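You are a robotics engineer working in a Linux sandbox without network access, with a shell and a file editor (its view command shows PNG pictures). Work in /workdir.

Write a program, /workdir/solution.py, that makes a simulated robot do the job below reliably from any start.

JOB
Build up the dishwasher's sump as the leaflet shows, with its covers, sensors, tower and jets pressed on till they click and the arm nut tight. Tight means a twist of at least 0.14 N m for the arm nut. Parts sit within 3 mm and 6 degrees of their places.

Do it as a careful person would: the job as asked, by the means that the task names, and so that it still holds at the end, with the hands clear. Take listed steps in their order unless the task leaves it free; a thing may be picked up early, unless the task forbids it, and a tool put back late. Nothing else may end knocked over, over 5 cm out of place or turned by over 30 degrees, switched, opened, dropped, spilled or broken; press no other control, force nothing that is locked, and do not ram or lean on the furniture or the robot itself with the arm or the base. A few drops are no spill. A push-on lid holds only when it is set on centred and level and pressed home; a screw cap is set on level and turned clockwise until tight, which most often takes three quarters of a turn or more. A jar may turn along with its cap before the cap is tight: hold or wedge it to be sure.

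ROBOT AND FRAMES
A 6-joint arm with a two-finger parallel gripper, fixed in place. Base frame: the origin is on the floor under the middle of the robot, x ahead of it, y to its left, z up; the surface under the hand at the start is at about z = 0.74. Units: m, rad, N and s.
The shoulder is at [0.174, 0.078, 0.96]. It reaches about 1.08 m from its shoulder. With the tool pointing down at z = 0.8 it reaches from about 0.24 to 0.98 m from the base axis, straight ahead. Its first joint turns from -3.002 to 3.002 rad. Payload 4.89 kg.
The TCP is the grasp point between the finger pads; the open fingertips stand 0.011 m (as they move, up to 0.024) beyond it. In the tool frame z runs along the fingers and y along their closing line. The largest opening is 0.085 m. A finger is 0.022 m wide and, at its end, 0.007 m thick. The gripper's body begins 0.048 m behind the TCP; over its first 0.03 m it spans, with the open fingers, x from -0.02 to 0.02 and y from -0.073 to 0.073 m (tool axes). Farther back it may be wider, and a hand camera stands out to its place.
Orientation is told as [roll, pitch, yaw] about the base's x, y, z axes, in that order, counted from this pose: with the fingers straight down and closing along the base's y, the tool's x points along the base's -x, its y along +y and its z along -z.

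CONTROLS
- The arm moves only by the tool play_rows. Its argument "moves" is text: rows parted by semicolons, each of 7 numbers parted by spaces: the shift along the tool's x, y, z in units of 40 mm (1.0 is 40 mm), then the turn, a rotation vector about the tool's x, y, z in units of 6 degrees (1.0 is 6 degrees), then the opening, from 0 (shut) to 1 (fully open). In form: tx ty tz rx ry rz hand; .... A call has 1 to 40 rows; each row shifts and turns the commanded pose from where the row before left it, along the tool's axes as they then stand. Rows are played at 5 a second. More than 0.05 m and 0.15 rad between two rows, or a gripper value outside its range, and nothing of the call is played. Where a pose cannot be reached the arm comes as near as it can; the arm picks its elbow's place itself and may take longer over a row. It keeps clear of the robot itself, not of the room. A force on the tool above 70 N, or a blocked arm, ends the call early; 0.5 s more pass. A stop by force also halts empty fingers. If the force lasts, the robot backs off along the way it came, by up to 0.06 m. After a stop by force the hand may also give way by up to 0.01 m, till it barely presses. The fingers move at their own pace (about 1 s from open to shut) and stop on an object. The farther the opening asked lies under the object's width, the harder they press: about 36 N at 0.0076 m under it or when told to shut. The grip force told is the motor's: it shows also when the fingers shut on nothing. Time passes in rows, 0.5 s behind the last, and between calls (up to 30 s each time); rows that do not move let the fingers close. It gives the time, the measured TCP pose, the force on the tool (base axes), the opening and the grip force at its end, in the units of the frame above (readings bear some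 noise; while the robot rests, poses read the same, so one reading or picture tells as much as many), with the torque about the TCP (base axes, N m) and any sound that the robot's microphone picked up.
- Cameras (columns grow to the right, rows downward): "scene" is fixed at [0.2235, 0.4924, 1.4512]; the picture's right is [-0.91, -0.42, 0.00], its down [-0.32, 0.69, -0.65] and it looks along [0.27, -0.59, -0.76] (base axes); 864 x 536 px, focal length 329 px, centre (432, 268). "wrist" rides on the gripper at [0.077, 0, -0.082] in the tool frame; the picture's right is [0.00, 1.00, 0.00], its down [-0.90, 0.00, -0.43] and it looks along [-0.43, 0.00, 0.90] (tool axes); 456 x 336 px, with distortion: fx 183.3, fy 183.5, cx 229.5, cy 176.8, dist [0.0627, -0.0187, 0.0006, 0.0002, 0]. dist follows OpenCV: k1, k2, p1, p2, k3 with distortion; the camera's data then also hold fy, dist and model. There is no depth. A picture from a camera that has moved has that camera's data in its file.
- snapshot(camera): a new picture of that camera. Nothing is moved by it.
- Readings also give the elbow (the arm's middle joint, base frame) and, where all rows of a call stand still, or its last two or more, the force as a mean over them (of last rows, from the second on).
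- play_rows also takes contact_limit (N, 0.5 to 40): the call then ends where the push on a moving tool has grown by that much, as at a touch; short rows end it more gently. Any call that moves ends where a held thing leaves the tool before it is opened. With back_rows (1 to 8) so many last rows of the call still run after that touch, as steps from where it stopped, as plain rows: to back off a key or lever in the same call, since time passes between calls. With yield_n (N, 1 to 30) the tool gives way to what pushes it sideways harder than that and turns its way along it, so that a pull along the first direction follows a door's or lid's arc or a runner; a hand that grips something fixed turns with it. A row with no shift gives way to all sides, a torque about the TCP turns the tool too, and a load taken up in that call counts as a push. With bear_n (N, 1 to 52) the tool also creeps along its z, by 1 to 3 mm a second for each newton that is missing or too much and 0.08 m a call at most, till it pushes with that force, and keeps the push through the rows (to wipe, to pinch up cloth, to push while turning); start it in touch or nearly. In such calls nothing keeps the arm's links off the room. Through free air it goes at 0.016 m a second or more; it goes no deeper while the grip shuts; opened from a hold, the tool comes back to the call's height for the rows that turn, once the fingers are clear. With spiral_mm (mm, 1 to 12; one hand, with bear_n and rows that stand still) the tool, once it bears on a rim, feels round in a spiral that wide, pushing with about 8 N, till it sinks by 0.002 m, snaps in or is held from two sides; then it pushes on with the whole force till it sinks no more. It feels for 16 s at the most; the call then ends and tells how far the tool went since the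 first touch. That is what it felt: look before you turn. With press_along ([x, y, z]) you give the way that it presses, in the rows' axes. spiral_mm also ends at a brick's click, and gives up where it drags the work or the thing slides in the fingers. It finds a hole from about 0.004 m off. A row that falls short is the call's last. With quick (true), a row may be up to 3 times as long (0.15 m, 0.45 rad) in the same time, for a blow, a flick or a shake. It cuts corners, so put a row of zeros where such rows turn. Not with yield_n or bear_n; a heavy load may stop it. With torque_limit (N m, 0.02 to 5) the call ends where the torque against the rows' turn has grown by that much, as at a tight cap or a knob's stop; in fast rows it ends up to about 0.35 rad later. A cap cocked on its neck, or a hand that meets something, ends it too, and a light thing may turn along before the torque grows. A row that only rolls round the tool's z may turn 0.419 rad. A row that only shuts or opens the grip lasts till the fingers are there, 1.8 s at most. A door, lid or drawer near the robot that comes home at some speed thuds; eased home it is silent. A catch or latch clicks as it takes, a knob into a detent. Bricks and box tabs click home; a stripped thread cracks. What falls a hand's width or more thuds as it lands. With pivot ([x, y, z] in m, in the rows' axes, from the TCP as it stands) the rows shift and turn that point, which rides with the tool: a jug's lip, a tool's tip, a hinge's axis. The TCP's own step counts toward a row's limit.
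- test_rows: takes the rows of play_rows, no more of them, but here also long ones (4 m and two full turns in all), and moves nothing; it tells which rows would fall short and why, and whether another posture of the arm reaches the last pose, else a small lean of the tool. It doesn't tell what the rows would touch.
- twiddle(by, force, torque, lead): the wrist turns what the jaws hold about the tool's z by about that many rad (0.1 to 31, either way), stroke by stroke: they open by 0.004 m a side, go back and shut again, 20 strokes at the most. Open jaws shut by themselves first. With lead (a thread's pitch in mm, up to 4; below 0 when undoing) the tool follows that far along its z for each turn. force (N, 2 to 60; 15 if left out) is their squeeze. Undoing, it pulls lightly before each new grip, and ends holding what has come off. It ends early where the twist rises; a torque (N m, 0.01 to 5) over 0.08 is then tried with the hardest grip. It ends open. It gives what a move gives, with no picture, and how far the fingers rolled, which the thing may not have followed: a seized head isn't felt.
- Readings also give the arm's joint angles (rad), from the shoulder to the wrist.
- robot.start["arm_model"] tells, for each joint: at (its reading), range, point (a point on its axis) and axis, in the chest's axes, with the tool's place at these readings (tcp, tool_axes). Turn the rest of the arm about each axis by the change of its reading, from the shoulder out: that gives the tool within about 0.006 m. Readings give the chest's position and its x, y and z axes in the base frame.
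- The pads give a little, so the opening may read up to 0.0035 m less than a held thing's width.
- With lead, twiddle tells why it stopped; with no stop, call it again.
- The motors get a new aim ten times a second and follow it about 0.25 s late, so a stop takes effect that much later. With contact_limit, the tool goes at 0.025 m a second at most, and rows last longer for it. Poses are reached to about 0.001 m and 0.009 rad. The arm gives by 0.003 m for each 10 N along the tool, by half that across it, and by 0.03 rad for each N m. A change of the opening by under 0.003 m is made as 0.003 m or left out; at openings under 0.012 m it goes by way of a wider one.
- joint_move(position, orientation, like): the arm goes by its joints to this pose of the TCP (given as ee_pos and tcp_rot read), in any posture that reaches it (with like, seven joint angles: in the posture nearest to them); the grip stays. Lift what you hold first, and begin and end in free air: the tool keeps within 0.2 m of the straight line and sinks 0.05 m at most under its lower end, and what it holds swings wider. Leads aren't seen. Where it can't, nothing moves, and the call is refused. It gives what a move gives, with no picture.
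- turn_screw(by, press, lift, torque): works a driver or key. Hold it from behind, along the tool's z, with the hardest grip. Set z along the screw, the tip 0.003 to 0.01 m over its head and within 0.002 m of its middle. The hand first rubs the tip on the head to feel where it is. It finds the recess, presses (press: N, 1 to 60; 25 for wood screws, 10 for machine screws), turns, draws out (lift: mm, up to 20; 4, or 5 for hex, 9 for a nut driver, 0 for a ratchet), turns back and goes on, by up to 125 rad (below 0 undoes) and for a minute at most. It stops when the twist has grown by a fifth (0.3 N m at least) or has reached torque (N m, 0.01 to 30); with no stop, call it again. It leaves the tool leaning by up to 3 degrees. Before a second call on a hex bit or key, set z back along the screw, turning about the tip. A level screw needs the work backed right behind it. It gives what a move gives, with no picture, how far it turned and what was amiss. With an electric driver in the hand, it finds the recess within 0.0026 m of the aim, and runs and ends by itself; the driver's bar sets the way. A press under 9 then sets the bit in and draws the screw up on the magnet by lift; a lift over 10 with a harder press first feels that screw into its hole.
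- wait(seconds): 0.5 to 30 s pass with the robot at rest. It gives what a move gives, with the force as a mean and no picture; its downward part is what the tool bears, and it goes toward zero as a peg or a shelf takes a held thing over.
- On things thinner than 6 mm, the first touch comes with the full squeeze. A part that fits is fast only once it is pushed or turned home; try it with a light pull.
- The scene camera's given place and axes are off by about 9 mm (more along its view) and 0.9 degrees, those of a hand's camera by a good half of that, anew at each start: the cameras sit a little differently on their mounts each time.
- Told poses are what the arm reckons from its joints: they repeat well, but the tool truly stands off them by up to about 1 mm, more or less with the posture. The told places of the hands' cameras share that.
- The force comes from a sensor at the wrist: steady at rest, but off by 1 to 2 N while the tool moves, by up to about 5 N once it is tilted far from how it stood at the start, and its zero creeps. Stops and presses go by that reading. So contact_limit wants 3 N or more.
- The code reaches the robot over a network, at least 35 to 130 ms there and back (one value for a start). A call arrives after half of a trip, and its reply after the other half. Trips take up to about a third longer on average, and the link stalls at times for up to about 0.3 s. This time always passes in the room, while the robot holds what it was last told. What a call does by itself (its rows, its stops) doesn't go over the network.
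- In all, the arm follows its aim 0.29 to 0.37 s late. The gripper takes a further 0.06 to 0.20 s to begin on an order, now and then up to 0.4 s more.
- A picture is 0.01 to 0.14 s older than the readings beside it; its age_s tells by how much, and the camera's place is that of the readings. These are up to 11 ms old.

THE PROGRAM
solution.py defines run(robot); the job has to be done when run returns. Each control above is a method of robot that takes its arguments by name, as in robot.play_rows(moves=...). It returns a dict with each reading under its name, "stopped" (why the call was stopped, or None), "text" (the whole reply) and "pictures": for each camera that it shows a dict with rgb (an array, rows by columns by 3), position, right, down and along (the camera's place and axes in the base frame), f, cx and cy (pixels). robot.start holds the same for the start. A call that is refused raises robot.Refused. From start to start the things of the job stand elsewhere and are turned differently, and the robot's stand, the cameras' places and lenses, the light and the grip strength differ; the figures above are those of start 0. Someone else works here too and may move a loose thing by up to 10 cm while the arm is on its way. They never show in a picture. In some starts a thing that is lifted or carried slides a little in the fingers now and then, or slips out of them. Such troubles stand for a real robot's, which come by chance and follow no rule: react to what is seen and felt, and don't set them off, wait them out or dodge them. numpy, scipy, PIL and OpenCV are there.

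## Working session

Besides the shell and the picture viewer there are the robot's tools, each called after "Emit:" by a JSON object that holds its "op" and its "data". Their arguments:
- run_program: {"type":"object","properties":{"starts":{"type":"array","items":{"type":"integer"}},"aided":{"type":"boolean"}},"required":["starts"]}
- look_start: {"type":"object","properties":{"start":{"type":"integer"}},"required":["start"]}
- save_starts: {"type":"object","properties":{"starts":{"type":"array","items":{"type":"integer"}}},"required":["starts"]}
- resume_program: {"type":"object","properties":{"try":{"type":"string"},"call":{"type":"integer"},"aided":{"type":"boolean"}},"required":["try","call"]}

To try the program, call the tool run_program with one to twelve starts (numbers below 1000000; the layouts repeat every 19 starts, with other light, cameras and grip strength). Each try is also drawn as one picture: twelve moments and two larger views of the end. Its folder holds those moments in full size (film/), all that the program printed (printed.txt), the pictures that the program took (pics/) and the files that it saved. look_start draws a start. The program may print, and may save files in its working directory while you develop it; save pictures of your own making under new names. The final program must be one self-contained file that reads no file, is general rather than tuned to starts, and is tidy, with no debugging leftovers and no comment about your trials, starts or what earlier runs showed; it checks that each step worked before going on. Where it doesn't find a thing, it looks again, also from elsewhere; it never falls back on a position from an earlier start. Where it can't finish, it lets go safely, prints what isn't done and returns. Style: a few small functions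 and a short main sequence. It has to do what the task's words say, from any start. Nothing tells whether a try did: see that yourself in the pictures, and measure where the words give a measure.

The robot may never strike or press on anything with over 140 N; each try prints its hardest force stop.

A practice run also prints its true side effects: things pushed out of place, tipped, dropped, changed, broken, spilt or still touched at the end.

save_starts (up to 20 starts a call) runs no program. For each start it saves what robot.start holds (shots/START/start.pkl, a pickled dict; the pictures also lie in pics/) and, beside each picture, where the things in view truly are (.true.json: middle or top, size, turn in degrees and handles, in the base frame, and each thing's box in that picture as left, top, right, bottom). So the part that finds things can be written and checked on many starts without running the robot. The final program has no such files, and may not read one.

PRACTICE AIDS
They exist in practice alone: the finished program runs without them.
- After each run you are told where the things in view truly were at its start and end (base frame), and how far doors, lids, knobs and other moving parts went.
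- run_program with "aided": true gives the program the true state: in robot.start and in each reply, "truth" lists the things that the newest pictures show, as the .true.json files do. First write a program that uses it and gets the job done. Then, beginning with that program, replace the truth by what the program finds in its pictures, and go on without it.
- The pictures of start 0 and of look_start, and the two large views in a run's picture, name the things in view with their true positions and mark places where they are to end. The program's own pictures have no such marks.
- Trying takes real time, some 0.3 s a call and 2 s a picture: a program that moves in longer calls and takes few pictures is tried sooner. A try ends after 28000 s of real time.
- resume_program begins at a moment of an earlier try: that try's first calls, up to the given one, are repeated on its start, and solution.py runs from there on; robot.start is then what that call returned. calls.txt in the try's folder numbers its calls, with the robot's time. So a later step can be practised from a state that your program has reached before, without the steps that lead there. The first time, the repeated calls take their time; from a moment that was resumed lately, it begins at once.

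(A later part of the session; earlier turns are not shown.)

```bash
cd /workdir && cat src/5_cell.py src/6_steps.py src/dev.py
```

```text
# ---------------------------------------------------------------- the work place

class Cell:
    """The arm, its camera and what is known of the things on the table."""

    def __init__(self, robot):
        self.robot, self.arm = robot, Arm(robot)
        self.mount, self.gain = np.zeros(6), np.ones(3)
        self.sump, self.parts = sump(), parts()
        self.trays, self.fixtures, self.leaflet, self.held = [], [], None, None

    def standing(self, but=None):
        """All that stands on the table at a known place."""
        return [thing for thing in [self.sump, *self.trays, *self.fixtures, *self.parts]
                if thing.place is not None and thing not in (but, self.held)]

    def ground(self):
        return [self.sump, *self.trays, *(part for part in self.parts if part.fitted)]

    def seat_of(self, part, turn=0.0):
        return self.sump.place @ frame(*part.seat, turn)

    def look(self):
        picture = self.robot.snapshot(camera="wrist")["pictures"]["wrist"]
        return View(picture, self.arm.tool, self.arm.gap, self.mount, self.gain)

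    def travel(self, pose):
        """Goes to the pose over all that stands by the way; with a load it stays that high above it."""
        arm, load = self.arm, self.held
        lowest, sweep = np.array([(x, 0, finger_reach(min(arm.gap, arm.opening))) for x in (-11, 11)]), 95
        if load:
            lowest, sweep = np.vstack([lowest, carry(load.grip.hold, load.shape.corners)]), max(95, load.shape.radius + 45)
        way = np.linspace(arm.pose, pose, 20)
        drop = -min(carry(hand_frame((0, 0, 0, 0, lean)), lowest)[:, 2].min() for lean in way[:, 4])
        tops = [top_of(thing) for thing in self.standing()
                if np.hypot(*(way[:, :2] - thing.place[:2, 3]).T).min() < thing.shape.radius + sweep]
        height = max(tops + [30]) + drop + 12
        if not load and np.abs(wrap(pose - arm.pose)[[0, 1, 3, 4]]).max() < 4:
            return arm.move((pose, SLOW))
        legs = [(raised(arm.pose, min(height, arm.pose[2] + 24)), SLOW), (raised(arm.pose, height), FAST)]
        legs = legs * int(arm.pose[2] < height) + [(raised(pose, max(height, pose[2])), FAST)]
        arm.move(*legs, *[(pose, SLOW)] * int(pose[2] < height and not load))

    def look_at(self, x, y, yaw, back):
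        """A picture with the fingers pointing at this place from so far, leaning as far as the reach asks."""
        self.arm.opening = FULL_GAP
        poses = [np.array([*carry(frame(x, y, 0, yaw, -lean), np.array([0, 0, back])), yaw, -lean]) for lean in range(0, 31, 5)]
        self.travel(next(filter(reachable, poses), within_reach(poses[-1])))
        return self.look()

    def box(self):
        """The corners of the stretch of table where parts may be."""
        middles = np.array([tray.place[:2, 3] for tray in self.trays])
        return np.array([middles.min(0) - (280, 320), middles.max(0) + (175, 320)])

    def identify(self, views, part, box, least=POOR_MATCH):
        """Gives the part the place in the box that looks most like it; tells whether there is one."""
        others = [thing for thing in self.standing(part) if thing in self.parts]
        fits = [(score, place) for score, place in search(views, part, box, self.ground(), others)
                if score > least and distance([self.leaflet], middle(part, place) + (0, 0, 20)) > 0]
        part.place = fits[0][1] if fits else None
        print("  identify", part.name, [(round(s, 2), p[:3, 3].round().tolist(), round(tilt(p))) for s, p in fits])  # dev
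        return bool(fits)


def find_sump(views, thing, near):
    places = [frame(near[0] + x, near[1] + y, 0, yaw) for x in (-70, 0, 70) for y in (-70, 0, 70) for yaw in range(0, 360, 6)]
    best = max((scan(views, thing, place, 39, 3) for place in places), key=lambda found: found[0])[1]
    return refine(views, thing.shape, best, SLIDE_AND_TURN)


def find_trays(cell):
    """Finds both trays from high up; returns the pictures."""
    views = []
    for x, y in ((600, 220), (560, 0), (560, 440), (450, 220)):
        cell.arm.move((np.array([x, y, 360, 0, -12.0]), FAST))
        views.append(cell.look())
        table = np.median(views[0].rgb[10:150].reshape(-1, 3), 0) / WOOD
        views[-1].balance(table.mean() / table)
        cell.trays = []
        for _ in range(2):
            fits = search(views, tray(), np.array([(350, -550), (1100, 950)]), [], cell.trays)
            if fits and fits[0][0] > POOR_MATCH:
                cell.trays.append(replace(tray(), place=fits[0][1]))
        if len(cell.trays) == 2:
            return views
    raise Trouble("the trays were not found")


def calibrate_on_sump(cell, guess):
    """Fits the camera's mount and white balance to the sump, from four sides; tells whether the sump was there."""
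    views = []
    for x, y, yaw in ((0, 10, 90), (20, 70, 0), (20, -70, 0), (0, -10, -90)):
        cell.arm.move((np.array([guess[0, 3] + x, guess[1, 3] + y, 140, yaw, 0]), FAST))
        views.append(cell.look())
    cell.sump.place, cell.mount = calibrate(views, cell.sump, guess)
    deck = carry(cell.sump.place, level(np.array(list(product(range(-90, 70, 8), (-52, 48, 55, 80)))), 20))
    grey = np.median(np.vstack([sample(view.rgb, view.project(deck))[view.shows(deck)] for view in views]), 0)
    cell.gain = grey.mean() / grey
    print("  calibrated", cell.mount.round(2), cell.sump.place[:2, 3].round(1), heading(cell.sump.place).round(1), [round(agreement([v], cell.sump.shape, cell.sump.place)[0], 2) for v in views])  # dev
    return min(agreement([view], cell.sump.shape, cell.sump.place)[0] for view in views) > 0.25


def tray_views(cell):
    views, between = [], np.mean([tray.place[:2, 3] for tray in cell.trays], 0)
    for tray in sorted(cell.trays, key=lambda tray: -tray.place[1, 3]):
        x, y = tray.place[:2, 3]
        out = np.sign(y - between[1])
        views += [cell.look_at(x + dx, y + out * dy, 0, 165) for dx, dy in ((-60, -60), (40, 20), (-40, 170))]
    return views


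def survey(cell):
    """Finds the trays, the sump, the leaflet and the loose parts."""
    for _ in range(3):
        views = find_trays(cell)
        between = np.mean([tray.place[:2, 3] for tray in cell.trays], 0)
        if calibrate_on_sump(cell, find_sump(views, cell.sump, between - (30, 0))):
            break
    else:
        raise Trouble("the sump was not found")
    wall = Shape([(0, 310, 0, 50, 0, 50, abs(cell.trays[0].place[1, 3] - between[1]))])
    cell.leaflet = Thing("leaflet", wall, place=frame(between[0] + 172, between[1], 0, 0, 15))
    views = tray_views(cell)
    for tray in cell.trays:
        tray.place = refine(views, tray.shape, scan(views, tray, tray.place, 20, 2)[1], SLIDE_AND_TURN)
    sockets = holders()
    sockets.place = max((turned(tray.place, yaw) for tray in cell.trays for yaw in (0, 180)),
                        key=lambda place: agreement(views, sockets.shape, place)[0])
    cell.fixtures = [sockets]
    print("  trays", [(t.place[:2, 3].round(1).tolist(), round(heading(t.place), 1)) for t in cell.trays + [sockets]])  # dev
    identify_all(cell, views)


def identify_all(cell, views):
    """Places first the parts that are plain to see, the large before the small, and then the rest."""
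    for least, part in product((0.45, POOR_MATCH), sorted(cell.parts, key=lambda part: -part.shape.radius)):
        if part.place is None:
            cell.identify(views, part, cell.box(), least)


# ---------------------------------------------------------------- taking a part

def hunt(cell, part, near):
    """Looks for a part that is not where it was: first round that point, then all over the table."""
    box = cell.box()
    if near is not None:
        views = [cell.look_at(near[0] + x, near[1] + y, 0, 170) for x, y in ((-40, -50), (-40, 50))]
        if cell.identify(views, part, np.clip([near[:2] - 170, near[:2] + 170], *box)):
            return
    views = [cell.look_at(x, y, 0, 190) for x in (box[0, 0] + 110, box[0, 0] + 290) for y in np.linspace(*box[:, 1] + (130, -130), 5)]
    if not cell.identify(views, part, box):
        raise Trouble("it is nowhere to be seen")


def free_spots(cell, part):
    """Places on the bare table in front of the trays, the nearest first."""
    low, high = cell.box()
    spots = np.array(list(product(low[0] + np.array([40, 0]), np.arange(low[1] + 240, high[1] - 240, 50), [6])), float)
    spots = spots[distance(cell.standing(part), spots + (0, 0, 1e3)) > 0]
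    room = np.min([np.hypot(*(spots - thing.place[:3, 3])[:, :2].T) - thing.shape.radius for thing in cell.standing(part)
                   if thing not in cell.trays], 0)
    order = np.argsort(np.hypot(*(spots - part.place[:3, 3])[:, :2].T) + 50 * np.maximum(part.shape.radius + 45 - room, 0))
    return spots[order[:2], :2]


def goals_for(cell, part):
    """Where the part may go next, as (cost, place, home): its seat, or else a spot where it is better to take."""
    goals = [(0, cell.seat_of(part, turn), True) for turn in range(0, 360, part.period or 15)]
    rests = [(15, 0, 0)] + [(30, pitch, height) for pitch, height in part.shape.rests() if pitch < 120 and tilt(part.place) > 20]
    for (x, y), (cost, pitch, height), yaw in product(free_spots(cell, part), rests, range(0, 360, 30)):
        goals.append((cost, frame(x, y, height, yaw, pitch), False))
    return goals


def plan(cell, part, avoid):
    return choose_grip(part, cell.arm, cell.standing(part) + [cell.leaflet], goals_for(cell, part), avoid)


def look_closely(cell, part):
    """Corrects the places of the part and its neighbours from above; tells whether it was still where it had been."""
    arm, near = cell.arm, middle(part)
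    views, guess = [cell.look()], frame(*near[:2], 0, heading(part.place))
    score, place = best_fit(views, part, guess, cell.ground(), 12, enough=0.7)
    if score > POOR_MATCH and tilt(place) > 20:
        hover(cell, part, for_viewing(np.array([*near, arm.pose[3] - 70 * np.sign(arm.pose[3] + 0.1), 0])))
        views.append(cell.look())
        score, place = best_fit(views, part, guess, cell.ground(), 12, enough=0.7)
    print("  close", part.name, round(score, 2), place[:3, 3].round(1), round(heading(place), 1), round(tilt(place)), "shift", (middle(part, place) - middle(part)).round(1))  # dev
    if score < POOR_MATCH:
        if not cell.identify(views[-1:], part, np.clip([near[:2] - 130, near[:2] + 130], *cell.box())):
            hunt(cell, part, near)
        return False
    part.place = place
    for other in cell.standing(part):
        if other.seat and not other.fitted and np.linalg.norm(middle(other) - near) < 70:
            better = refine(views, other.shape, other.place, SLIDE)
            other.place = better if match(views, other, better) > CLEAR_MATCH else other.place
    return np.linalg.norm(middle(part) - near) < 3.5


def for_viewing(pose):
    """The pose with the camera no lower than the reach asks."""
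    poses = [np.array([*pose[:4], lean]) for lean in np.linspace(max(pose[4], 0), pose[4], 5)]
    return next(filter(reachable, poses), pose)


def hover(cell, part, pose):
    pose = raised(pose, top_of(part) + 17 + finger_reach(cell.arm.opening) + 0.1 * abs(pose[4]))
    while clearance(cell.standing(), pose, cell.arm.opening) < 5:
        pose[2] += 5
    if np.abs(wrap(pose - cell.arm.pose)).max() > 4:
        cell.travel(pose)


def approach(cell, part, avoid):
    """Hovers over the part until it is seen lying still under the hand; returns the grip for it."""
    for _ in range(6):
        grip = plan(cell, part, avoid) if tilt(part.place) < 20 else None
        cell.arm.opening = max(grip.opening, 45) if grip else FULL_GAP
        hover(cell, part, for_viewing(grip.pose if grip else np.array([*middle(part), 35, 0])))
        if look_closely(cell, part):
            grip = plan(cell, part, avoid)
            if not grip:
                raise Trouble("the hand has no room to take it")
            hover(cell, part, grip.pose)
            return grip
    raise Trouble("it does not stay where it was seen")


def holds(arm, part):
    return -4.2 < arm.gap - part.grip.width < 2.5


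def squeeze(arm, part):
    arm.grip(part.grip.width - (12 if part.clicks or part.name == NUT or part.shape.radius > 60 else 6))


def take(cell, part, grip):
    arm, part.grip = cell.arm, grip
    if arm.opening != grip.opening:
        arm.grip(grip.opening)
    if arm.feel_down(grip.pose, 6) and arm.pose[2] > grip.pose[2] + 2:
        raise Trouble("the fingers met something on the way down")
    squeeze(arm, part)
    if not holds(arm, part):
        raise Trouble("the fingers did not get hold of it")
    cell.held = part
    grip.hold[:3, 3] += (grip.pose[:3] - arm.pose[:3]) @ arm.tool[:3, :3] * (1, 0, 1)


def let_go(cell):
    """Opens the fingers a little and draws them up off the part."""
    arm, part = cell.arm, cell.held
    part.place, cell.held = arm.tool @ part.grip.hold, None
    arm.ease()
    arm.grip(part.grip.width + 7)
    arm.move((raised(arm.pose, top_of(part) + 36 + 0.1 * abs(arm.pose[4])), SLOW))


# ---------------------------------------------------------------- fitting a part

def assembly(cell):
    """The shape of the sump with all that is on it."""
    prisms, holes = [cell.sump.shape.prisms], [cell.sump.shape.holes]
    for part in cell.parts:
        if part.fitted:
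            x, y, z = part.seat
            prisms.append(part.shape.prisms + (z, z, 0, x, y, 0, 0, 0))
            holes.append(part.shape.holes + (z, z, 0, x, y, 0, 0, 0))
    return Shape(np.vstack(prisms), np.vstack(holes))


def refit_sump(cell, view):
    """Corrects the place of the sump and of all on it; returns the change."""
    built = replace(cell.sump, shape=assembly(cell))
    place = refine([view], built.shape, scan([view], built, built.place, 4, 1)[1], SLIDE_AND_TURN)
    score = agreement([view], built.shape, place)[0]
    print("  sump", round(score, 2), (place[:2, 3] - built.place[:2, 3]).round(1), round(heading(place) - heading(built.place), 2))  # dev
    if score < 0.22:
        place = max(place, find_sump([view], built, place[:2, 3]), key=lambda place: agreement([view], built.shape, place)[0])
    change = place @ np.linalg.inv(built.place)
    for thing in [cell.sump] + [part for part in cell.parts if part.fitted]:
        thing.place = change @ thing.place
    return change


def check_hold(cell, view):
    """Sees whether the part still sits in the fingers as it was taken."""
    arm, part = cell.arm, cell.held
    if not holds(arm, part):
        raise Trouble("it slipped out of the fingers")
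    place = arm.tool @ part.grip.hold
    axes = arm.tool[:3, :3].T
    ways = np.array([(*axes[0], 0, 0, 0), (*axes[2], 0, 0, 0), (0, 0, 0, *axes[1])] + [(0, 0, 0, 0, 0, 1)] * bool(part.period))
    seen = refine([view], part.shape, scan([view], part, place, 8, 1, axes[[0, 2]])[1], ways)
    print("  hold", part.name, round(match([view], part, place), 2), round(match([view], part, seen), 2), ((middle(part, seen) - middle(part, place)) @ axes.T).round(1), round(tilt(seen), 1), round(wrap(heading(seen) - heading(place)), 1))  # dev
    view.cover(carry(place, part.shape.corners))


def bring_over_seat(cell, part, goal):
    """Carries the part over its seat and finds that anew; returns the seat's place."""
    for _ in range(3):
        cell.travel(for_viewing(pose_of(goal @ np.linalg.inv(part.grip.hold))))
        view, before = cell.look(), goal
        check_hold(cell, view)
        goal = refit_sump(cell, view) @ goal
        if part.name.endswith("jet"):
            rotor = next(other for other in cell.parts if other.name == SPRAY_ARM)
            tries = [scan([view], rotor, turned(rotor.place, yaw), 2, 1) for yaw in range(-20, 21)]
            rotor.place = refine([view], rotor.shape, max(tries, key=lambda found: found[0])[1], SLIDE_AND_TURN)
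            skew = wrap(heading(rotor.place) - heading(cell.sump.place), 180)
            stud = frame(*rotor.place[:2, 3], 0, heading(cell.sump.place) + skew) @ frame(*part.seat)
            print("  stud", round(skew, 2), (stud[:2, 3] - goal[:2, 3]).round(1))  # dev
            goal[:2, 3] = stud[:2, 3]
        if np.linalg.norm(goal[:3, 3] - before[:3, 3]) < 6:
            return goal
    raise Trouble("the sump does not stay where it was seen")


def lower(cell, part, goal):
    """Lowers the held part onto the goal by touch, feeling round where it catches on a rim."""
    arm = cell.arm
    pose = pose_of(goal @ np.linalg.inv(part.grip.hold))
    if abs(pose[4] - arm.pose[4]) > 3:
        cell.travel(pose)
    arm.move((raised(pose, pose[2] + part.entry + 5 - goal[2, 3]), SLOW))
    for _ in range(3):
        arm.feel_down(raised(pose, pose[2] - 3))
        print("  lowered", part.name, round(arm.pose[2] - pose[2], 1))  # dev
        if arm.pose[2] > pose[2] + 2.2:
            arm.feel_round()
            pose[:2] = arm.pose[:2]
        if arm.pose[2] < pose[2] + 2.2:
            return
    raise Trouble("it does not go down into its place")


def push_home(cell, part):
    """Presses on the part's top with the shut fingers until it clicks."""
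    arm = cell.arm
    top = np.array([*part.place[:2, 3], part.seat[2] + part.shape.height + finger_reach(0)])
    poses = [np.array([*top, yaw, 0]) for yaw in arm.pose[3] + np.array([0, 45, -45, 90, -90, 180])]
    pose = min(filter(reachable, poses), key=lambda pose: tightness(clearance(cell.standing(part), pose, 0)))
    arm.opening = 0
    cell.travel(raised(pose, pose[2] + 12))
    arm.feel_down(raised(pose, pose[2] - 3))
    arm.press(55)
    proud = arm.pose[2] - pose[2]
    print("  pushed", part.name, round(proud, 1), arm.clicked)  # dev
    arm.move((raised(pose, pose[2] + 14), SLOW))
    if not arm.clicked and not abs(proud) < 0.6:
        raise Trouble("it does not click home")


def tighten(cell, nut):
    """Screws the held nut down, stroke by stroke, until it is tight."""
    arm, zero = cell.arm, cell.arm.twist
    lowest = arm.pose[2] - 10.5
    arm.play([arm.row(roll=23)] * int((160 - arm.joints[-1]) // 23), bear_n=4, torque_limit=0.15)
    for _ in range(14):
        while (arm.stopped or abs(arm.twist - zero) > 0.1) and abs(arm.twist - zero) < 0.24 and arm.joints[-1] < 155:
            arm.play([arm.row(roll=3)] * 2)
        if abs(arm.twist - zero) >= 0.24:
            return
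        arm.grip(nut.grip.width + 10)
        arm.play([arm.row(roll=-23)] * int((arm.joints[-1] + 165) // 23))
        zero = arm.twist
        squeeze(arm, nut)
        sink = np.clip((arm.pose[2] - lowest) / 13, 0, 23 / 180)
        arm.play([arm.row(sink, 23)] * 13, torque_limit=0.15)
    raise Trouble("it does not come tight")


def check_seat(cell, part):
    view = cell.look()
    ways = SLIDE_AND_TURN if part.period else SLIDE
    seen = refine([view], part.shape, part.place, ways)
    off = np.linalg.inv(cell.sump.place) @ seen
    print("  seated", part.name, round(match([view], part, seen), 2), (off[:3, 3] - part.seat).round(1), round(wrap(heading(off), part.period or 1), 1))  # dev


def fit(cell, part, goal):
    """Sets the held part into its seat and makes it fast there."""
    arm = cell.arm
    goal = bring_over_seat(cell, part, goal)
    arm.clicked = False
    lower(cell, part, goal)
    if part.clicks:
        arm.press(25)
    elif part.name == NUT:
        tighten(cell, part)
    let_go(cell)
    part.place = frame(z=-9.5 * (part.name == NUT)) @ goal
    if part.clicks and not arm.clicked:
        push_home(cell, part)
    check_seat(cell, part)
    part.fitted = True


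def set_aside(cell, part, goal):
    cell.travel(pose_of(goal @ np.linalg.inv(part.grip.hold)))
    pose = pose_of(goal @ np.linalg.inv(part.grip.hold))
    cell.arm.move((raised(pose, pose[2] + 12), SLOW))
    cell.arm.feel_down(raised(pose, pose[2] - 4), 4)
    let_go(cell)
    part.place = goal


def recover(cell, part):
    """Gets the hand free and empty after a step that failed; returns where to look for the part, if it is lost."""
    arm = cell.arm
    arm.ease()
    if cell.held and holds(arm, part):
        part.place = arm.tool @ part.grip.hold
        set_aside(cell, part, frame(*free_spots(cell, part)[0], 0, heading(part.place)))
    elif cell.held:
        part.place, cell.held = None, None
    else:
        arm.grip(max(arm.opening, arm.gap + 6))
        arm.move((raised(arm.pose, arm.pose[2] + 30), SLOW))


def install(cell, part):
    """Takes the part and fits it, trying anew after whatever goes wrong."""
    avoid, near = [], None
    for _ in range(7):
        grip = None
        try:
            if part.place is None:
                hunt(cell, part, near)
            grip = approach(cell, part, avoid)
            print("  grip", part.name, grip.pose.round(1), grip.opening, grip.home, pose_of(grip.goal @ np.linalg.inv(grip.hold)).round(), grip.hold[:3, 3].round(1))  # dev
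            take(cell, part, grip)
            if grip.home:
                return fit(cell, part, grip.goal)
            set_aside(cell, part, grip.goal)
        except Trouble as trouble:
            print(f"{part.name}: {trouble}")
            avoid += [grip.pose[3]] if grip and not cell.held else []
            near = cell.arm.pose[:3]
            recover(cell, part)
    raise Trouble(f"the {part.name} could not be fitted")


def run(robot):
    cell = Cell(robot)
    try:
        survey(cell)
        for part in cell.parts:
            install(cell, part)
        print("The sump is built up.")
    except (Trouble, robot.Refused) as trouble:
        print(f"Stopped: {trouble}. Not fitted: {', '.join(part.name for part in cell.parts if not part.fitted)}.")
    cell.arm.play(cell.arm.rows_through([(raised(cell.arm.pose, max(cell.arm.pose[2], 230)), 2 * SLOW)]))


_run = run


class _Spy:
    def __init__(s, robot):
        import time
        s.robot, s.start, s.Refused, s.rec, s.t0, s.clock = robot, robot.start, robot.Refused, [('start', {}, robot.start)], time.time(), 0

    def __getattr__(s, name):
        def call(**kw):
            import time, pickle
            r = getattr(s.robot, name)(**kw)
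            s.rec.append((name, kw, r))
            s.clock = r.get('clock', s.clock)
            skip = ('clock', 'ee_pos', 'tcp_rot', 'force:', 'wrist_torque', 'finger_gap', 'gripper_force', 'joint', 'elbow', 'chest', 'mean force')
            extra = ' | '.join(l[:110] for l in r['text'].split('\n') if not l.startswith(skip))
            opts = {k: v for k, v in kw.items() if k != 'moves'}
            if 'ee_pos' in r:
                print('   #%d t%.0f w%.0f %s n%d %s p(%.1f %.1f %.1f) y%.0f l%.0f F%s T%.3f g%.1f/%.0f %s' % (len(s.rec) - 1, s.clock, time.time() - s.t0, name[:4], kw.get('moves', '').count(';') + 1, opts or '',
                      r['ee_pos'][0] * 1e3, r['ee_pos'][1] * 1e3, r['ee_pos'][2] * 1e3 - 740, np.degrees(r['tcp_rot'][2]), np.degrees(r['tcp_rot'][1]), r['force'], r['wrist_torque'][2], r['finger_gap'] * 1e3, r['gripper_force'], extra))
            else:
                print('   #%d %s' % (len(s.rec) - 1, name))
            return r
        return call


def run(robot):
    import sys, pickle, traceback, time
    out = sys.stdout
    sys.stdout = open('log.txt', 'w', buffering=1)
    spy = _Spy(robot)
    try:
        _run(spy)
    except Exception:
        traceback.print_exc(file=sys.stdout)
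    finally:
        pickle.dump(spy.rec, open('rec.pkl', 'wb'))
        sys.stdout.close(); sys.stdout = out
        lines = [l for l in open('log.txt') if not l.startswith('  ')]
        print('sim %.0f wall %.0f' % (spy.clock, time.time() - spy.t0), ''.join(lines[-3:])[-400:])
```

```bash
cd /workdir && grep -v '^   #' runs/013_start0/log.txt | cut -c1-220; cat dv.py; cat log.sh
```

```text
  calibrated [-3.08  1.96  4.24  0.06 -0.51 -0.1 ] [647.4 182.5] -87.2 [np.float64(0.56), np.float64(0.56), np.float64(0.55), np.float64(0.57)]
  trays [([709.8, -119.8], np.float64(-179.9)), ([709.4, 480.3], np.float64(-0.0)), ([709.8, -119.8], np.float64(0.1))]
  identify spray arm [(np.float64(0.7), [709.0, 568.0, 4.0], 0)]
  identify flat screen [(np.float64(0.61), [805.0, 440.0, 12.0], 0)]
  identify spray tower [(np.float64(0.51), [815.0, -47.0, 4.0], 0)]
  identify fine filter [(np.float64(0.64), [670.0, 482.0, 4.0], 0), (np.float64(0.47), [639.0, 273.0, 20.0], 0)]
  identify coarse filter [(np.float64(0.63), [685.0, 398.0, 4.0], 0)]
  identify diverter disc [(np.float64(0.67), [818.0, -145.0, 4.0], 0)]
  identify drain cover [(np.float64(0.77), [727.0, -111.0, 4.0], 0)]
  identify flood float [(np.float64(0.77), [663.0, -13.0, 4.0], 0)]
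  identify valve cap [(np.float64(0.64), [767.0, -320.0, 0.0], 0), (np.float64(0.46), [592.0, 442.0, 4.0], 0)]
  identify arm nut [(np.float64(0.67), [591.0, 440.0, 4.0], 0), (np.float64(0.46), [603.0, 102.0, 35.0], 90)]
  identify drain rotor [(np.float64(0.62), [729.0, -28.0, 4.0], 0)]
  identify arm bearing [(np.float64(0.72), [589.0, 519.0, 4.0], 0)]
  identify soil sensor [(np.float64(0.68), [708.0, -231.0, 4.0], 0), (np.float64(0.68), [708.0, -231.0, 4.0], 0)]
  identify diverter gear [(np.float64(0.56), [824.0, -283.0, 0.0], 0)]
  identify check valve [(np.float64(0.76), [612.0, -233.0, 4.0], 0)]
  identify float stop [(np.float64(0.56), [668.0, -299.0, 0.0], 0)]
  identify first end jet [(np.float64(0.7), [606.0, -74.0, 4.0], 0), (np.float64(0.66), [590.0, -115.0, 4.0], 0)]
  identify second end jet [(np.float64(0.66), [590.0, -115.0, 4.0], 0)]
  identify heat probe [(np.float64(0.45), [709.0, -182.0, 11.0], 90)]
  close flood float 0.0 [654.9  -5.3   4. ] -0.0 0 shift [-8.5  7.9  0. ]
  identify flood float [(np.float64(0.75), [668.0, -90.0, 4.0], 0)]
  close flood float 0.76 [668.2 -89.6   4. ] -0.0 0 shift [-0. -0.  0.]
  grip flood float [668.2 -89.6  31.4   0.    0. ] 53 True [719. 150.  47.   3.   0.] [ 0.   0.  27.4]
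  hold flood float 0.6 0.73 [-3.2  0.   2.8] 0.3 0.0
  sump 0.5 [ 0.2 -0. ] 0.05
  lowered flood float 31.2
  seated flood float 0.69 [-0.3 -1.   0. ] 0.0
  close drain rotor 0.65 [730.  -27.3   4. ] -0.1 0 shift [ 0.6  0.5 -0. ]
  grip drain rotor [ 7.30e+02 -2.73e+01  4.81e+01 -1.00e-01  0.00e+00] 39 True [604.  92.  64.   3.   0.] [ 0.   0.  44.1]
  hold drain rotor 0.4 0.41 [-0.3  0.   0.7] 1.4 0.0
  sump 0.61 [-0.2 -0.1] -0.06
  lowered drain rotor 1.0
  seated drain rotor 0.6 [0.2 0.9 0. ] 0.8
  close check valve 0.74 [ 612.4 -232.5    4. ] -0.0 0 shift [0.4 0.1 0. ]
  grip check valve [ 612.4 -232.5   48.4    0.     0. ] 30 True [682.  84.  64.   3.   0.] [ 0.   0.  44.4]
  hold check valve 0.47 0.51 [-2.3 -0.   2.5] 0.5 0.0
  sump 0.53 [0.1 0.4] 0.04
  lowered check valve 0.1
  seated check valve 0.51 [ 0.2 -0.4  0. ] 0.0
  close float stop 0.58 [ 668.4 -298.5    0. ] -0.0 0 shift [0.5 0.4 0. ]
  grip float stop [ 668.4 -298.5   27.1    0.     0. ] 30 True [719. 150.  72.   3.   0.] [ 0.   0.  27.1]
  hold float stop 0.0 0.09 [-7.6 -0.  -5.9] 0.8 0.0
  sump 0.52 [ 0.  -0.2] -0.0
  lowered float stop 1.2
  seated float stop 0.51 [-0.3  0.5  0. ] 0.0
  close drain cover 0.74 [ 727.2 -110.3    4. ] -0.0 0 shift [-0.3  0.5  0. ]
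  grip drain cover [ 727.2 -110.3   30.5    0.     0. ] 58 True [604.  92.  58.   3.   0.] [ 0.   0.  26.5]
  hold drain cover 0.4 0.43 [-0.8  0.   0.9] 1.0 0.0
  sump 0.6 [-0.2 -0.2] -0.01
  lowered drain cover 1.4
  seated drain cover 0.61 [-0.4  0.9  0. ] 0.0
  close valve cap 0.51 [ 768. -319.    0.] -0.0 0 shift [0.6 0.8 0. ]
  grip valve cap [ 768.  -319.    28.1    0.     0. ] 45 True [682.  84.  60.   3.   0.] [ 0.   0.  28.1]
  hold valve cap 0.66 0.78 [-1.3  0.   1.8] 1.1 0.0
  sump 0.58 [-0.   0.1] -0.03
  lowered valve cap 1.4
  seated valve cap 0.66 [-0.4  0.5  0. ] 0.0
  close heat probe 0.55 [ 711.  -179.1   11. ] -36.6 90 shift [2.  2.3 0. ]
  grip heat probe [ 738.1 -199.3   29.8  -36.6   45. ] 27 True [556. 247.  55. -27. -45.] [10.6  0.  37.2]
heat probe: the fingers met something on the way down
  close heat probe 0.5 [ 715.8 -172.    11. ] -36.0 90 shift [4.9 7.3 0. ]
  close heat probe 0.51 [ 715.8 -172.2   11. ] -35.3 90 shift [ 0.1 -0.1  0. ]
  grip heat probe [ 743.3 -191.7   29.8  -35.3   45. ] 27 True [556. 247.  55. -27. -45.] [10.6 -0.  37.2]
heat probe: the fingers met something on the way down
  close heat probe 0.53 [ 716.1 -172.1   11. ] -36.0 90 shift [ 0.2 -0.1  0. ]
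  grip heat probe [ 743.4 -192.    29.8  -36.    45. ] 27 True [556. 247.  55. -27. -45.] [10.6 -0.  37.2]
  hold heat probe 0.43 0.53 [ 3.1  0.  -3.9] 44.6 0.0
  sump 0.56 [ 0.3 -0.2] 0.04
  lowered heat probe 8.1
  lowered heat probe 4.5
  seated heat probe 0.41 [0.1 1.3 0. ] -0.0
  close soil sensor 0.13 [ 702.6 -210.1   15.3] -108.3 90 shift [-10.5   5.2  -4.4]
  identify soil sensor [(np.float64(0.55), [698.0, -221.0, 15.0], 90), (np.float64(0.55), [698.0, -221.0, 15.0], 90)]
  close soil sensor 0.56 [ 697.8 -221.    15.3] 63.1 90 shift [-0.1 -0.   0. ]
  grip soil sensor [ 712.6 -192.    27.9   63.1   55. ] 36 True [570. 162.  54.  63. -35.] [ 8.3  0.  33.9]
  hold soil sensor 0.29 0.49 [-1.7  0.   0.7] 33.6 0.0
  sump 0.57 [0.  0.4] -0.02
  lowered soil sensor 1.0
  pushed soil sensor -0.1 True
  seated soil sensor 0.67 [ 0.3 -0.2  0. ] 0.0
  close diverter gear 0.54 [ 823.7 -282.4    0. ] -0.0 0 shift [-0.1  0.7  0. ]
  grip diverter gear [ 823.7 -282.4   26.1   60.     0. ] 32 True [648. 183.  46.  63.   0.] [-0.   0.  26.1]
  hold diverter gear 0.42 0.43 [-1.2 -0.   1.6] 1.1 0.0
  sump 0.57 [-0.1 -0.1] 0.02
  lowered diverter gear -0.1
  seated diverter gear 0.29 [0.9 0.5 0. ] 0.0
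  close diverter disc 0.74 [ 818.1 -144.     4. ] -89.6 0 shift [-0.   0.9  0. ]
  grip diverter disc [ 818.1 -144.    34.1   60.     0. ] 29 True [647. 182.  59.  62.   0.] [-0.   0.  30.1]
  hold diverter disc 0.69 0.68 [-0.4 -0.   0.3] 0.4 0.1
  sump 0.57 [-0.   0.1] 0.02
  lowered diverter disc 0.0
  seated diverter disc 0.7 [-0.2  0.3  0. ] -0.5
  close spray tower 0.63 [815.2 -47.5   4. ] -0.0 0 shift [ 0.  -0.2  0. ]
  grip spray tower [815.2 -47.5  59.6  60.    0. ] 38 True [647. 183.  88.  63.   0.] [-0.   0.  55.6]
  hold spray tower 0.4 0.42 [-0.1 -0.   0. ] 0.6 0.0
  sump 0.56 [-0.1  0.2] 0.01
  lowered spray tower 1.4
  seated spray tower 0.52 [0.1 0.2 0. ] 0.0
  close fine filter 0.57 [670.3 481.5   4. ] -0.0 0 shift [ 0.1 -0.1  0. ]
  grip fine filter [670.3 481.5  60.1  60.    0. ] 71 True [643. 259.  76.  63.   0.] [ 0.   0.  56.1]
  hold fine filter 0.35 0.36 [-3.   0.   1.7] 0.4 0.0
  sump 0.54 [ 0.5 -0.6] -0.07
  lowered fine filter -0.1
  seated fine filter 0.43 [-0.   0.1  0. ] 0.0
  close flat screen 0.61 [804.6 439.8  12. ] -90.0 0 shift [0.  0.3 0. ]
  grip flat screen [804.6 473.8  32.5  60.    0. ] 80 True [644. 258.  76.  63.   0.] [ 29.4 -17.   20.5]
  hold flat screen 0.28 0.31 [-0.2 -0.  -0.3] 0.4 0.2
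  sump 0.55 [-0.2  0.5] 0.05
  lowered flat screen 0.3
  seated flat screen 0.39 [-0.4  0.3  0. ] 0.2
  close coarse filter 0.78 [684.7 399.    4. ] 90.2 0 shift [ 0.1  0.8 -0. ]
  grip coarse filter [684.7 399.   60.   90.2   0. ] 19 True [644. 259.  99.  93.   0.] [ 0.  0. 56.]
  hold coarse filter 0.73 0.73 [-0.  -0.  -0.4] 0.3 0.5
  sump 0.53 [ 0.1 -0.3] -0.1
  lowered coarse filter -0.2
  seated coarse filter 0.66 [0.7 0.1 0. ] -0.3
  close arm bearing 0.66 [590.  519.6   4. ] -0.0 0 shift [0.6 0.5 0. ]
  grip arm bearing [590.  519.6  29.1  30.    0. ] 39 True [648. 182. 113.  33.   0.] [ 0.   0.  25.1]
  hold arm bearing 0.37 0.39 [-0.7  0.   0.9] 0.8 0.0
  sump 0.55 [-0.1  0. ] 0.01
  lowered arm bearing 30.5
  seated arm bearing 0.25 [-0.9  0.3  0. ] 0.0
  close spray arm 0.75 [709.7 568.6   4. ] -0.0 0 shift [0.3 0.4 0. ]
  grip spray arm [709.7 568.6  28.7  15.    0. ] 57 True [648. 182. 119. -72.   0.] [ 0.   0.  24.7]
spray arm: a move ended early: stopped in row 7: the held thing left the tool; the commanded pose is now the measured one
  identify spray arm [(np.float64(0.72), [710.0, 574.0, 4.0], 0)]
  close spray arm 0.76 [710.9 574.2   4. ] 8.6 0 shift [0.4 0.3 0. ]
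  grip spray arm [710.9 574.2  36.   -6.4   0. ] 57 True [648. 182. 126.  78.   0.] [ 0.  0. 32.]
spray arm: a move ended early: stopped in row 15: the held thing left the tool; the commanded pose is now the measured one
  identify spray arm [(np.float64(0.56), [580.0, 329.0, 0.0], 0)]
  close spray arm 0.44 [580.  328.6   0. ] -2.3 0 shift [-0.1 -0.6 -0. ]
spray arm: the hand has no room to take it
  close spray arm 0.54 [579.1 328.6   0. ] 177.9 0 shift [-0.9  0.   0. ]
spray arm: the hand has no room to take it
  close spray arm 0.51 [581.5 328.7   0. ] 177.8 0 shift [2.5 0.1 0. ]
spray arm: the hand has no room to take it
  close spray arm 0.52 [579.1 328.9   0. ] 177.9 0 shift [-2.4  0.2  0. ]
spray arm: the hand has no room to take it
  close spray arm 0.54 [578.9 328.7   0. ] 177.9 0 shift [-0.2 -0.2 -0. ]
spray arm: the hand has no room to take it
Stopped: the spray arm could not be fitted. Not fitted: spray arm, arm nut, first end jet, second end jet.
import pickle,glob,time,sys
for f in ('0_head','1_shapes','1b_parts','2_vision','2b_search','3_arm','4_plan','5_cell','6_steps'): exec(open(f'/workdir/src/{f}.py').read())
np.set_printoptions(suppress=True,precision=2,linewidth=170)
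def grid(ims,n):
    ims=list(ims)
    while len(ims)%n: ims.append(np.zeros_like(ims[0]))
    return np.vstack([np.hstack(ims[i:i+n]) for i in range(0,len(ims),n)])
def snaps(run):
    rec=pickle.load(open(f'/workdir/runs/{run}/rec.pkl','rb')); out=[]
    class R: start=rec[0][2]
    a=Arm(R)
    for i,(n,k,r) in enumerate(rec):
        if 'ee_pos' in r: a.read(r)
        if n=='snapshot': out.append((r['pictures'][k['camera']],a.tool,a.gap,r.get('truth'),i))
    return out
def mkview(s,mount=np.zeros(6),gain=np.ones(3)):
    v=View(s[0],s[1],s[2],mount,gain); v.truth=s[3]; v.call=s[4]; return v
def tplace(t):
    c=np.array(t['centre'])*1000-TABLE
    return frame(c[0],c[1],t['foot_top_z'][0]*1000-740,t['yaw'])
def crop(v,shape,place,size=400,label='',dots=True,pad=1.25,gain=1.15):
    c=v.project(carry(place,shape.corners)); m=(c.max(0)+c.min(0))/2; h=(c.max(0)-c.min(0)).max()/2*pad+6; k=size/2/h
    A=np.array([[k,0,size/2-k*m[0]],[0,k,size/2-k*m[1]]])
    im=cv2.warpAffine(v.rgb[:,:,::-1].copy(),A,(size,size),flags=cv2.INTER_CUBIC); im=(np.clip(im/255*gain,0,1)**0.75*255).astype(np.uint8)
    if dots:
        for p in v.edges(shape,place)[1]: cv2.circle(im,tuple(np.round(A@[*p,1]).astype(int)),1,(0,255,0) ,-1)
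    cv2.putText(im,label,(3,14),0,0.5,(0,255,255)); return im
CAL=pickle.load(open('/workdir/tmp/cal.pkl','rb'))
def old_views(run,names=None):
    c=np.load('/workdir/tmp/c0.npy'); m=np.r_[c[:3]*1000+(0,0,0.2),np.degrees(c[3:6])]; out=[]
    for i,p in enumerate(pickle.load(open(f'/workdir/runs/{run}/shots.pkl','rb'))):
        if p['cam']!='wrist' or (names and not names(i,p['name'])): continue
        T=np.eye(4); T[:3,:3]=p['R']; T[:3,3]=p['p']*1000-TABLE
        v=View(p,T,85,m,np.ones(3)); v.truth=p['truth']; v.name=p['name']; out.append(v)
    return out
def tr(v,n): return [t for t in v.truth if t['name']==n]
import copy
def cut(v,shape,place,pad=30):
    c=v.project(carry(place,shape.corners)); a=np.maximum(c.min(0)-pad,0).astype(int); b=np.minimum(c.max(0)+pad,(912,672)).astype(int); w=copy.copy(v)
    for k in ('rgb','slope','lines','soft_lines','free'): setattr(w,k,getattr(v,k)[a[1]:b[1],a[0]:b[0]].copy())
    w.lens=v.lens[0],v.lens[1]-a; return w
PARTS={p.name:p for p in parts()}; PARTS['short spray arm']=PARTS['spray arm']; PARTS['end jet']=PARTS['first end jet']; PARTS['dishwasher sump']=sump()
STARTS=(2,3,4,5,8,10,11,12,13,14,16,18)
def plate_gain(w,sp):
    pts=carry(sp,np.array([(x,y,20.) for x in range(-90,70,8) for y in (-48,48,-55,55,80)]))
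    c=np.median(sample(w.rgb,w.project(pts))[w.shows(pts)],0); return c.mean()/c
import io,contextlib
def offline(s,ident=True):
    S=snaps(f'011_start{s}'); sp,m=CAL[s]; gain=plate_gain(mkview(S[4],m),sp)
    rec=pickle.load(open(f'/workdir/runs/011_start{s}/rec.pkl','rb'))
    class R: start=rec[0][2]
    cell=Cell(R); V=[mkview(S[k],m,gain) for k in range(8)]; cell.mount,cell.gain=m,gain
    T={t['name']:t for sn in S[:8][::-1] for t in sn[3]}; o=tplace(T['diverter disc'])[:2,3]-(818,-145)
    cell.trays=[replace(tray(),place=frame(*(o+c))) for c in ((710,-120),(710,480))]; cell.sump.place=sp; cell.fixtures=[replace(holders(),place=cell.trays[0].place)]
    cell.leaflet=Thing("leaflet", Shape([(0, 310, 0, 50, 0, 50, 300)]), place=frame(o[0]+710 + 172, o[1]+180, 0, 0, 15))
    if ident:
      with contextlib.redirect_stdout(io.StringIO()):
        identify_all(cell,V[1:])
    return cell,V,S,T
R=${1:-$(ls -d runs/*|tail -1)}; sed 's/stopped in row/ST/; s/mean force: \[[^]]*\]//; s/the force on the tool changed by as much as was asked//; s/; the commanded pose now lies.*got//' $R/log.txt | cut -c1-${2:-200}
```

View /workdir/start0/pics/000_scene.png

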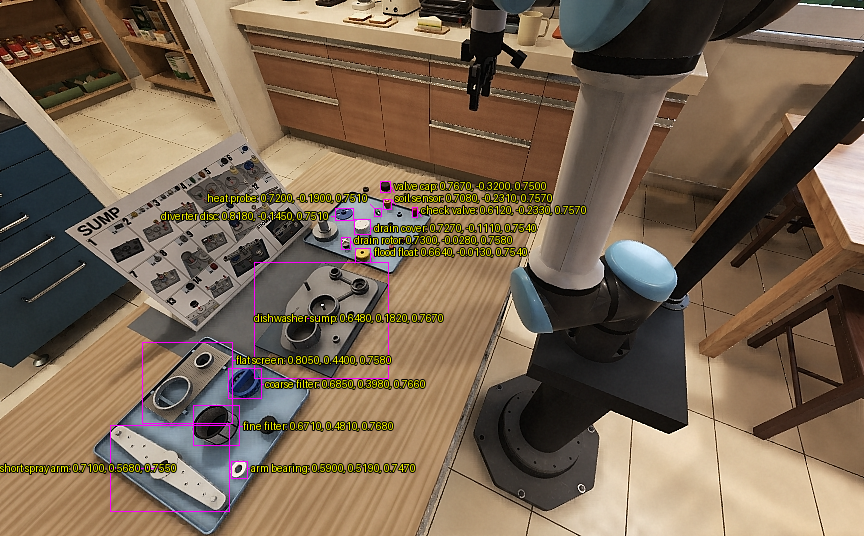

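```bash
cd /workdir && ./log.sh runs/013_start0 230 | sed -n '/close heat probe 0.55/,/close diverter gear/p' | head -120
```

```text
bash: ./log.sh: Permission denied
```

```bash
cd /workdir && ./log.sh runs/013_start0 230 | sed -n '/close arm bearing/,/close spray arm 0.44/p' | head -120
```

```text
bash: ./log.sh: Permission denied
```

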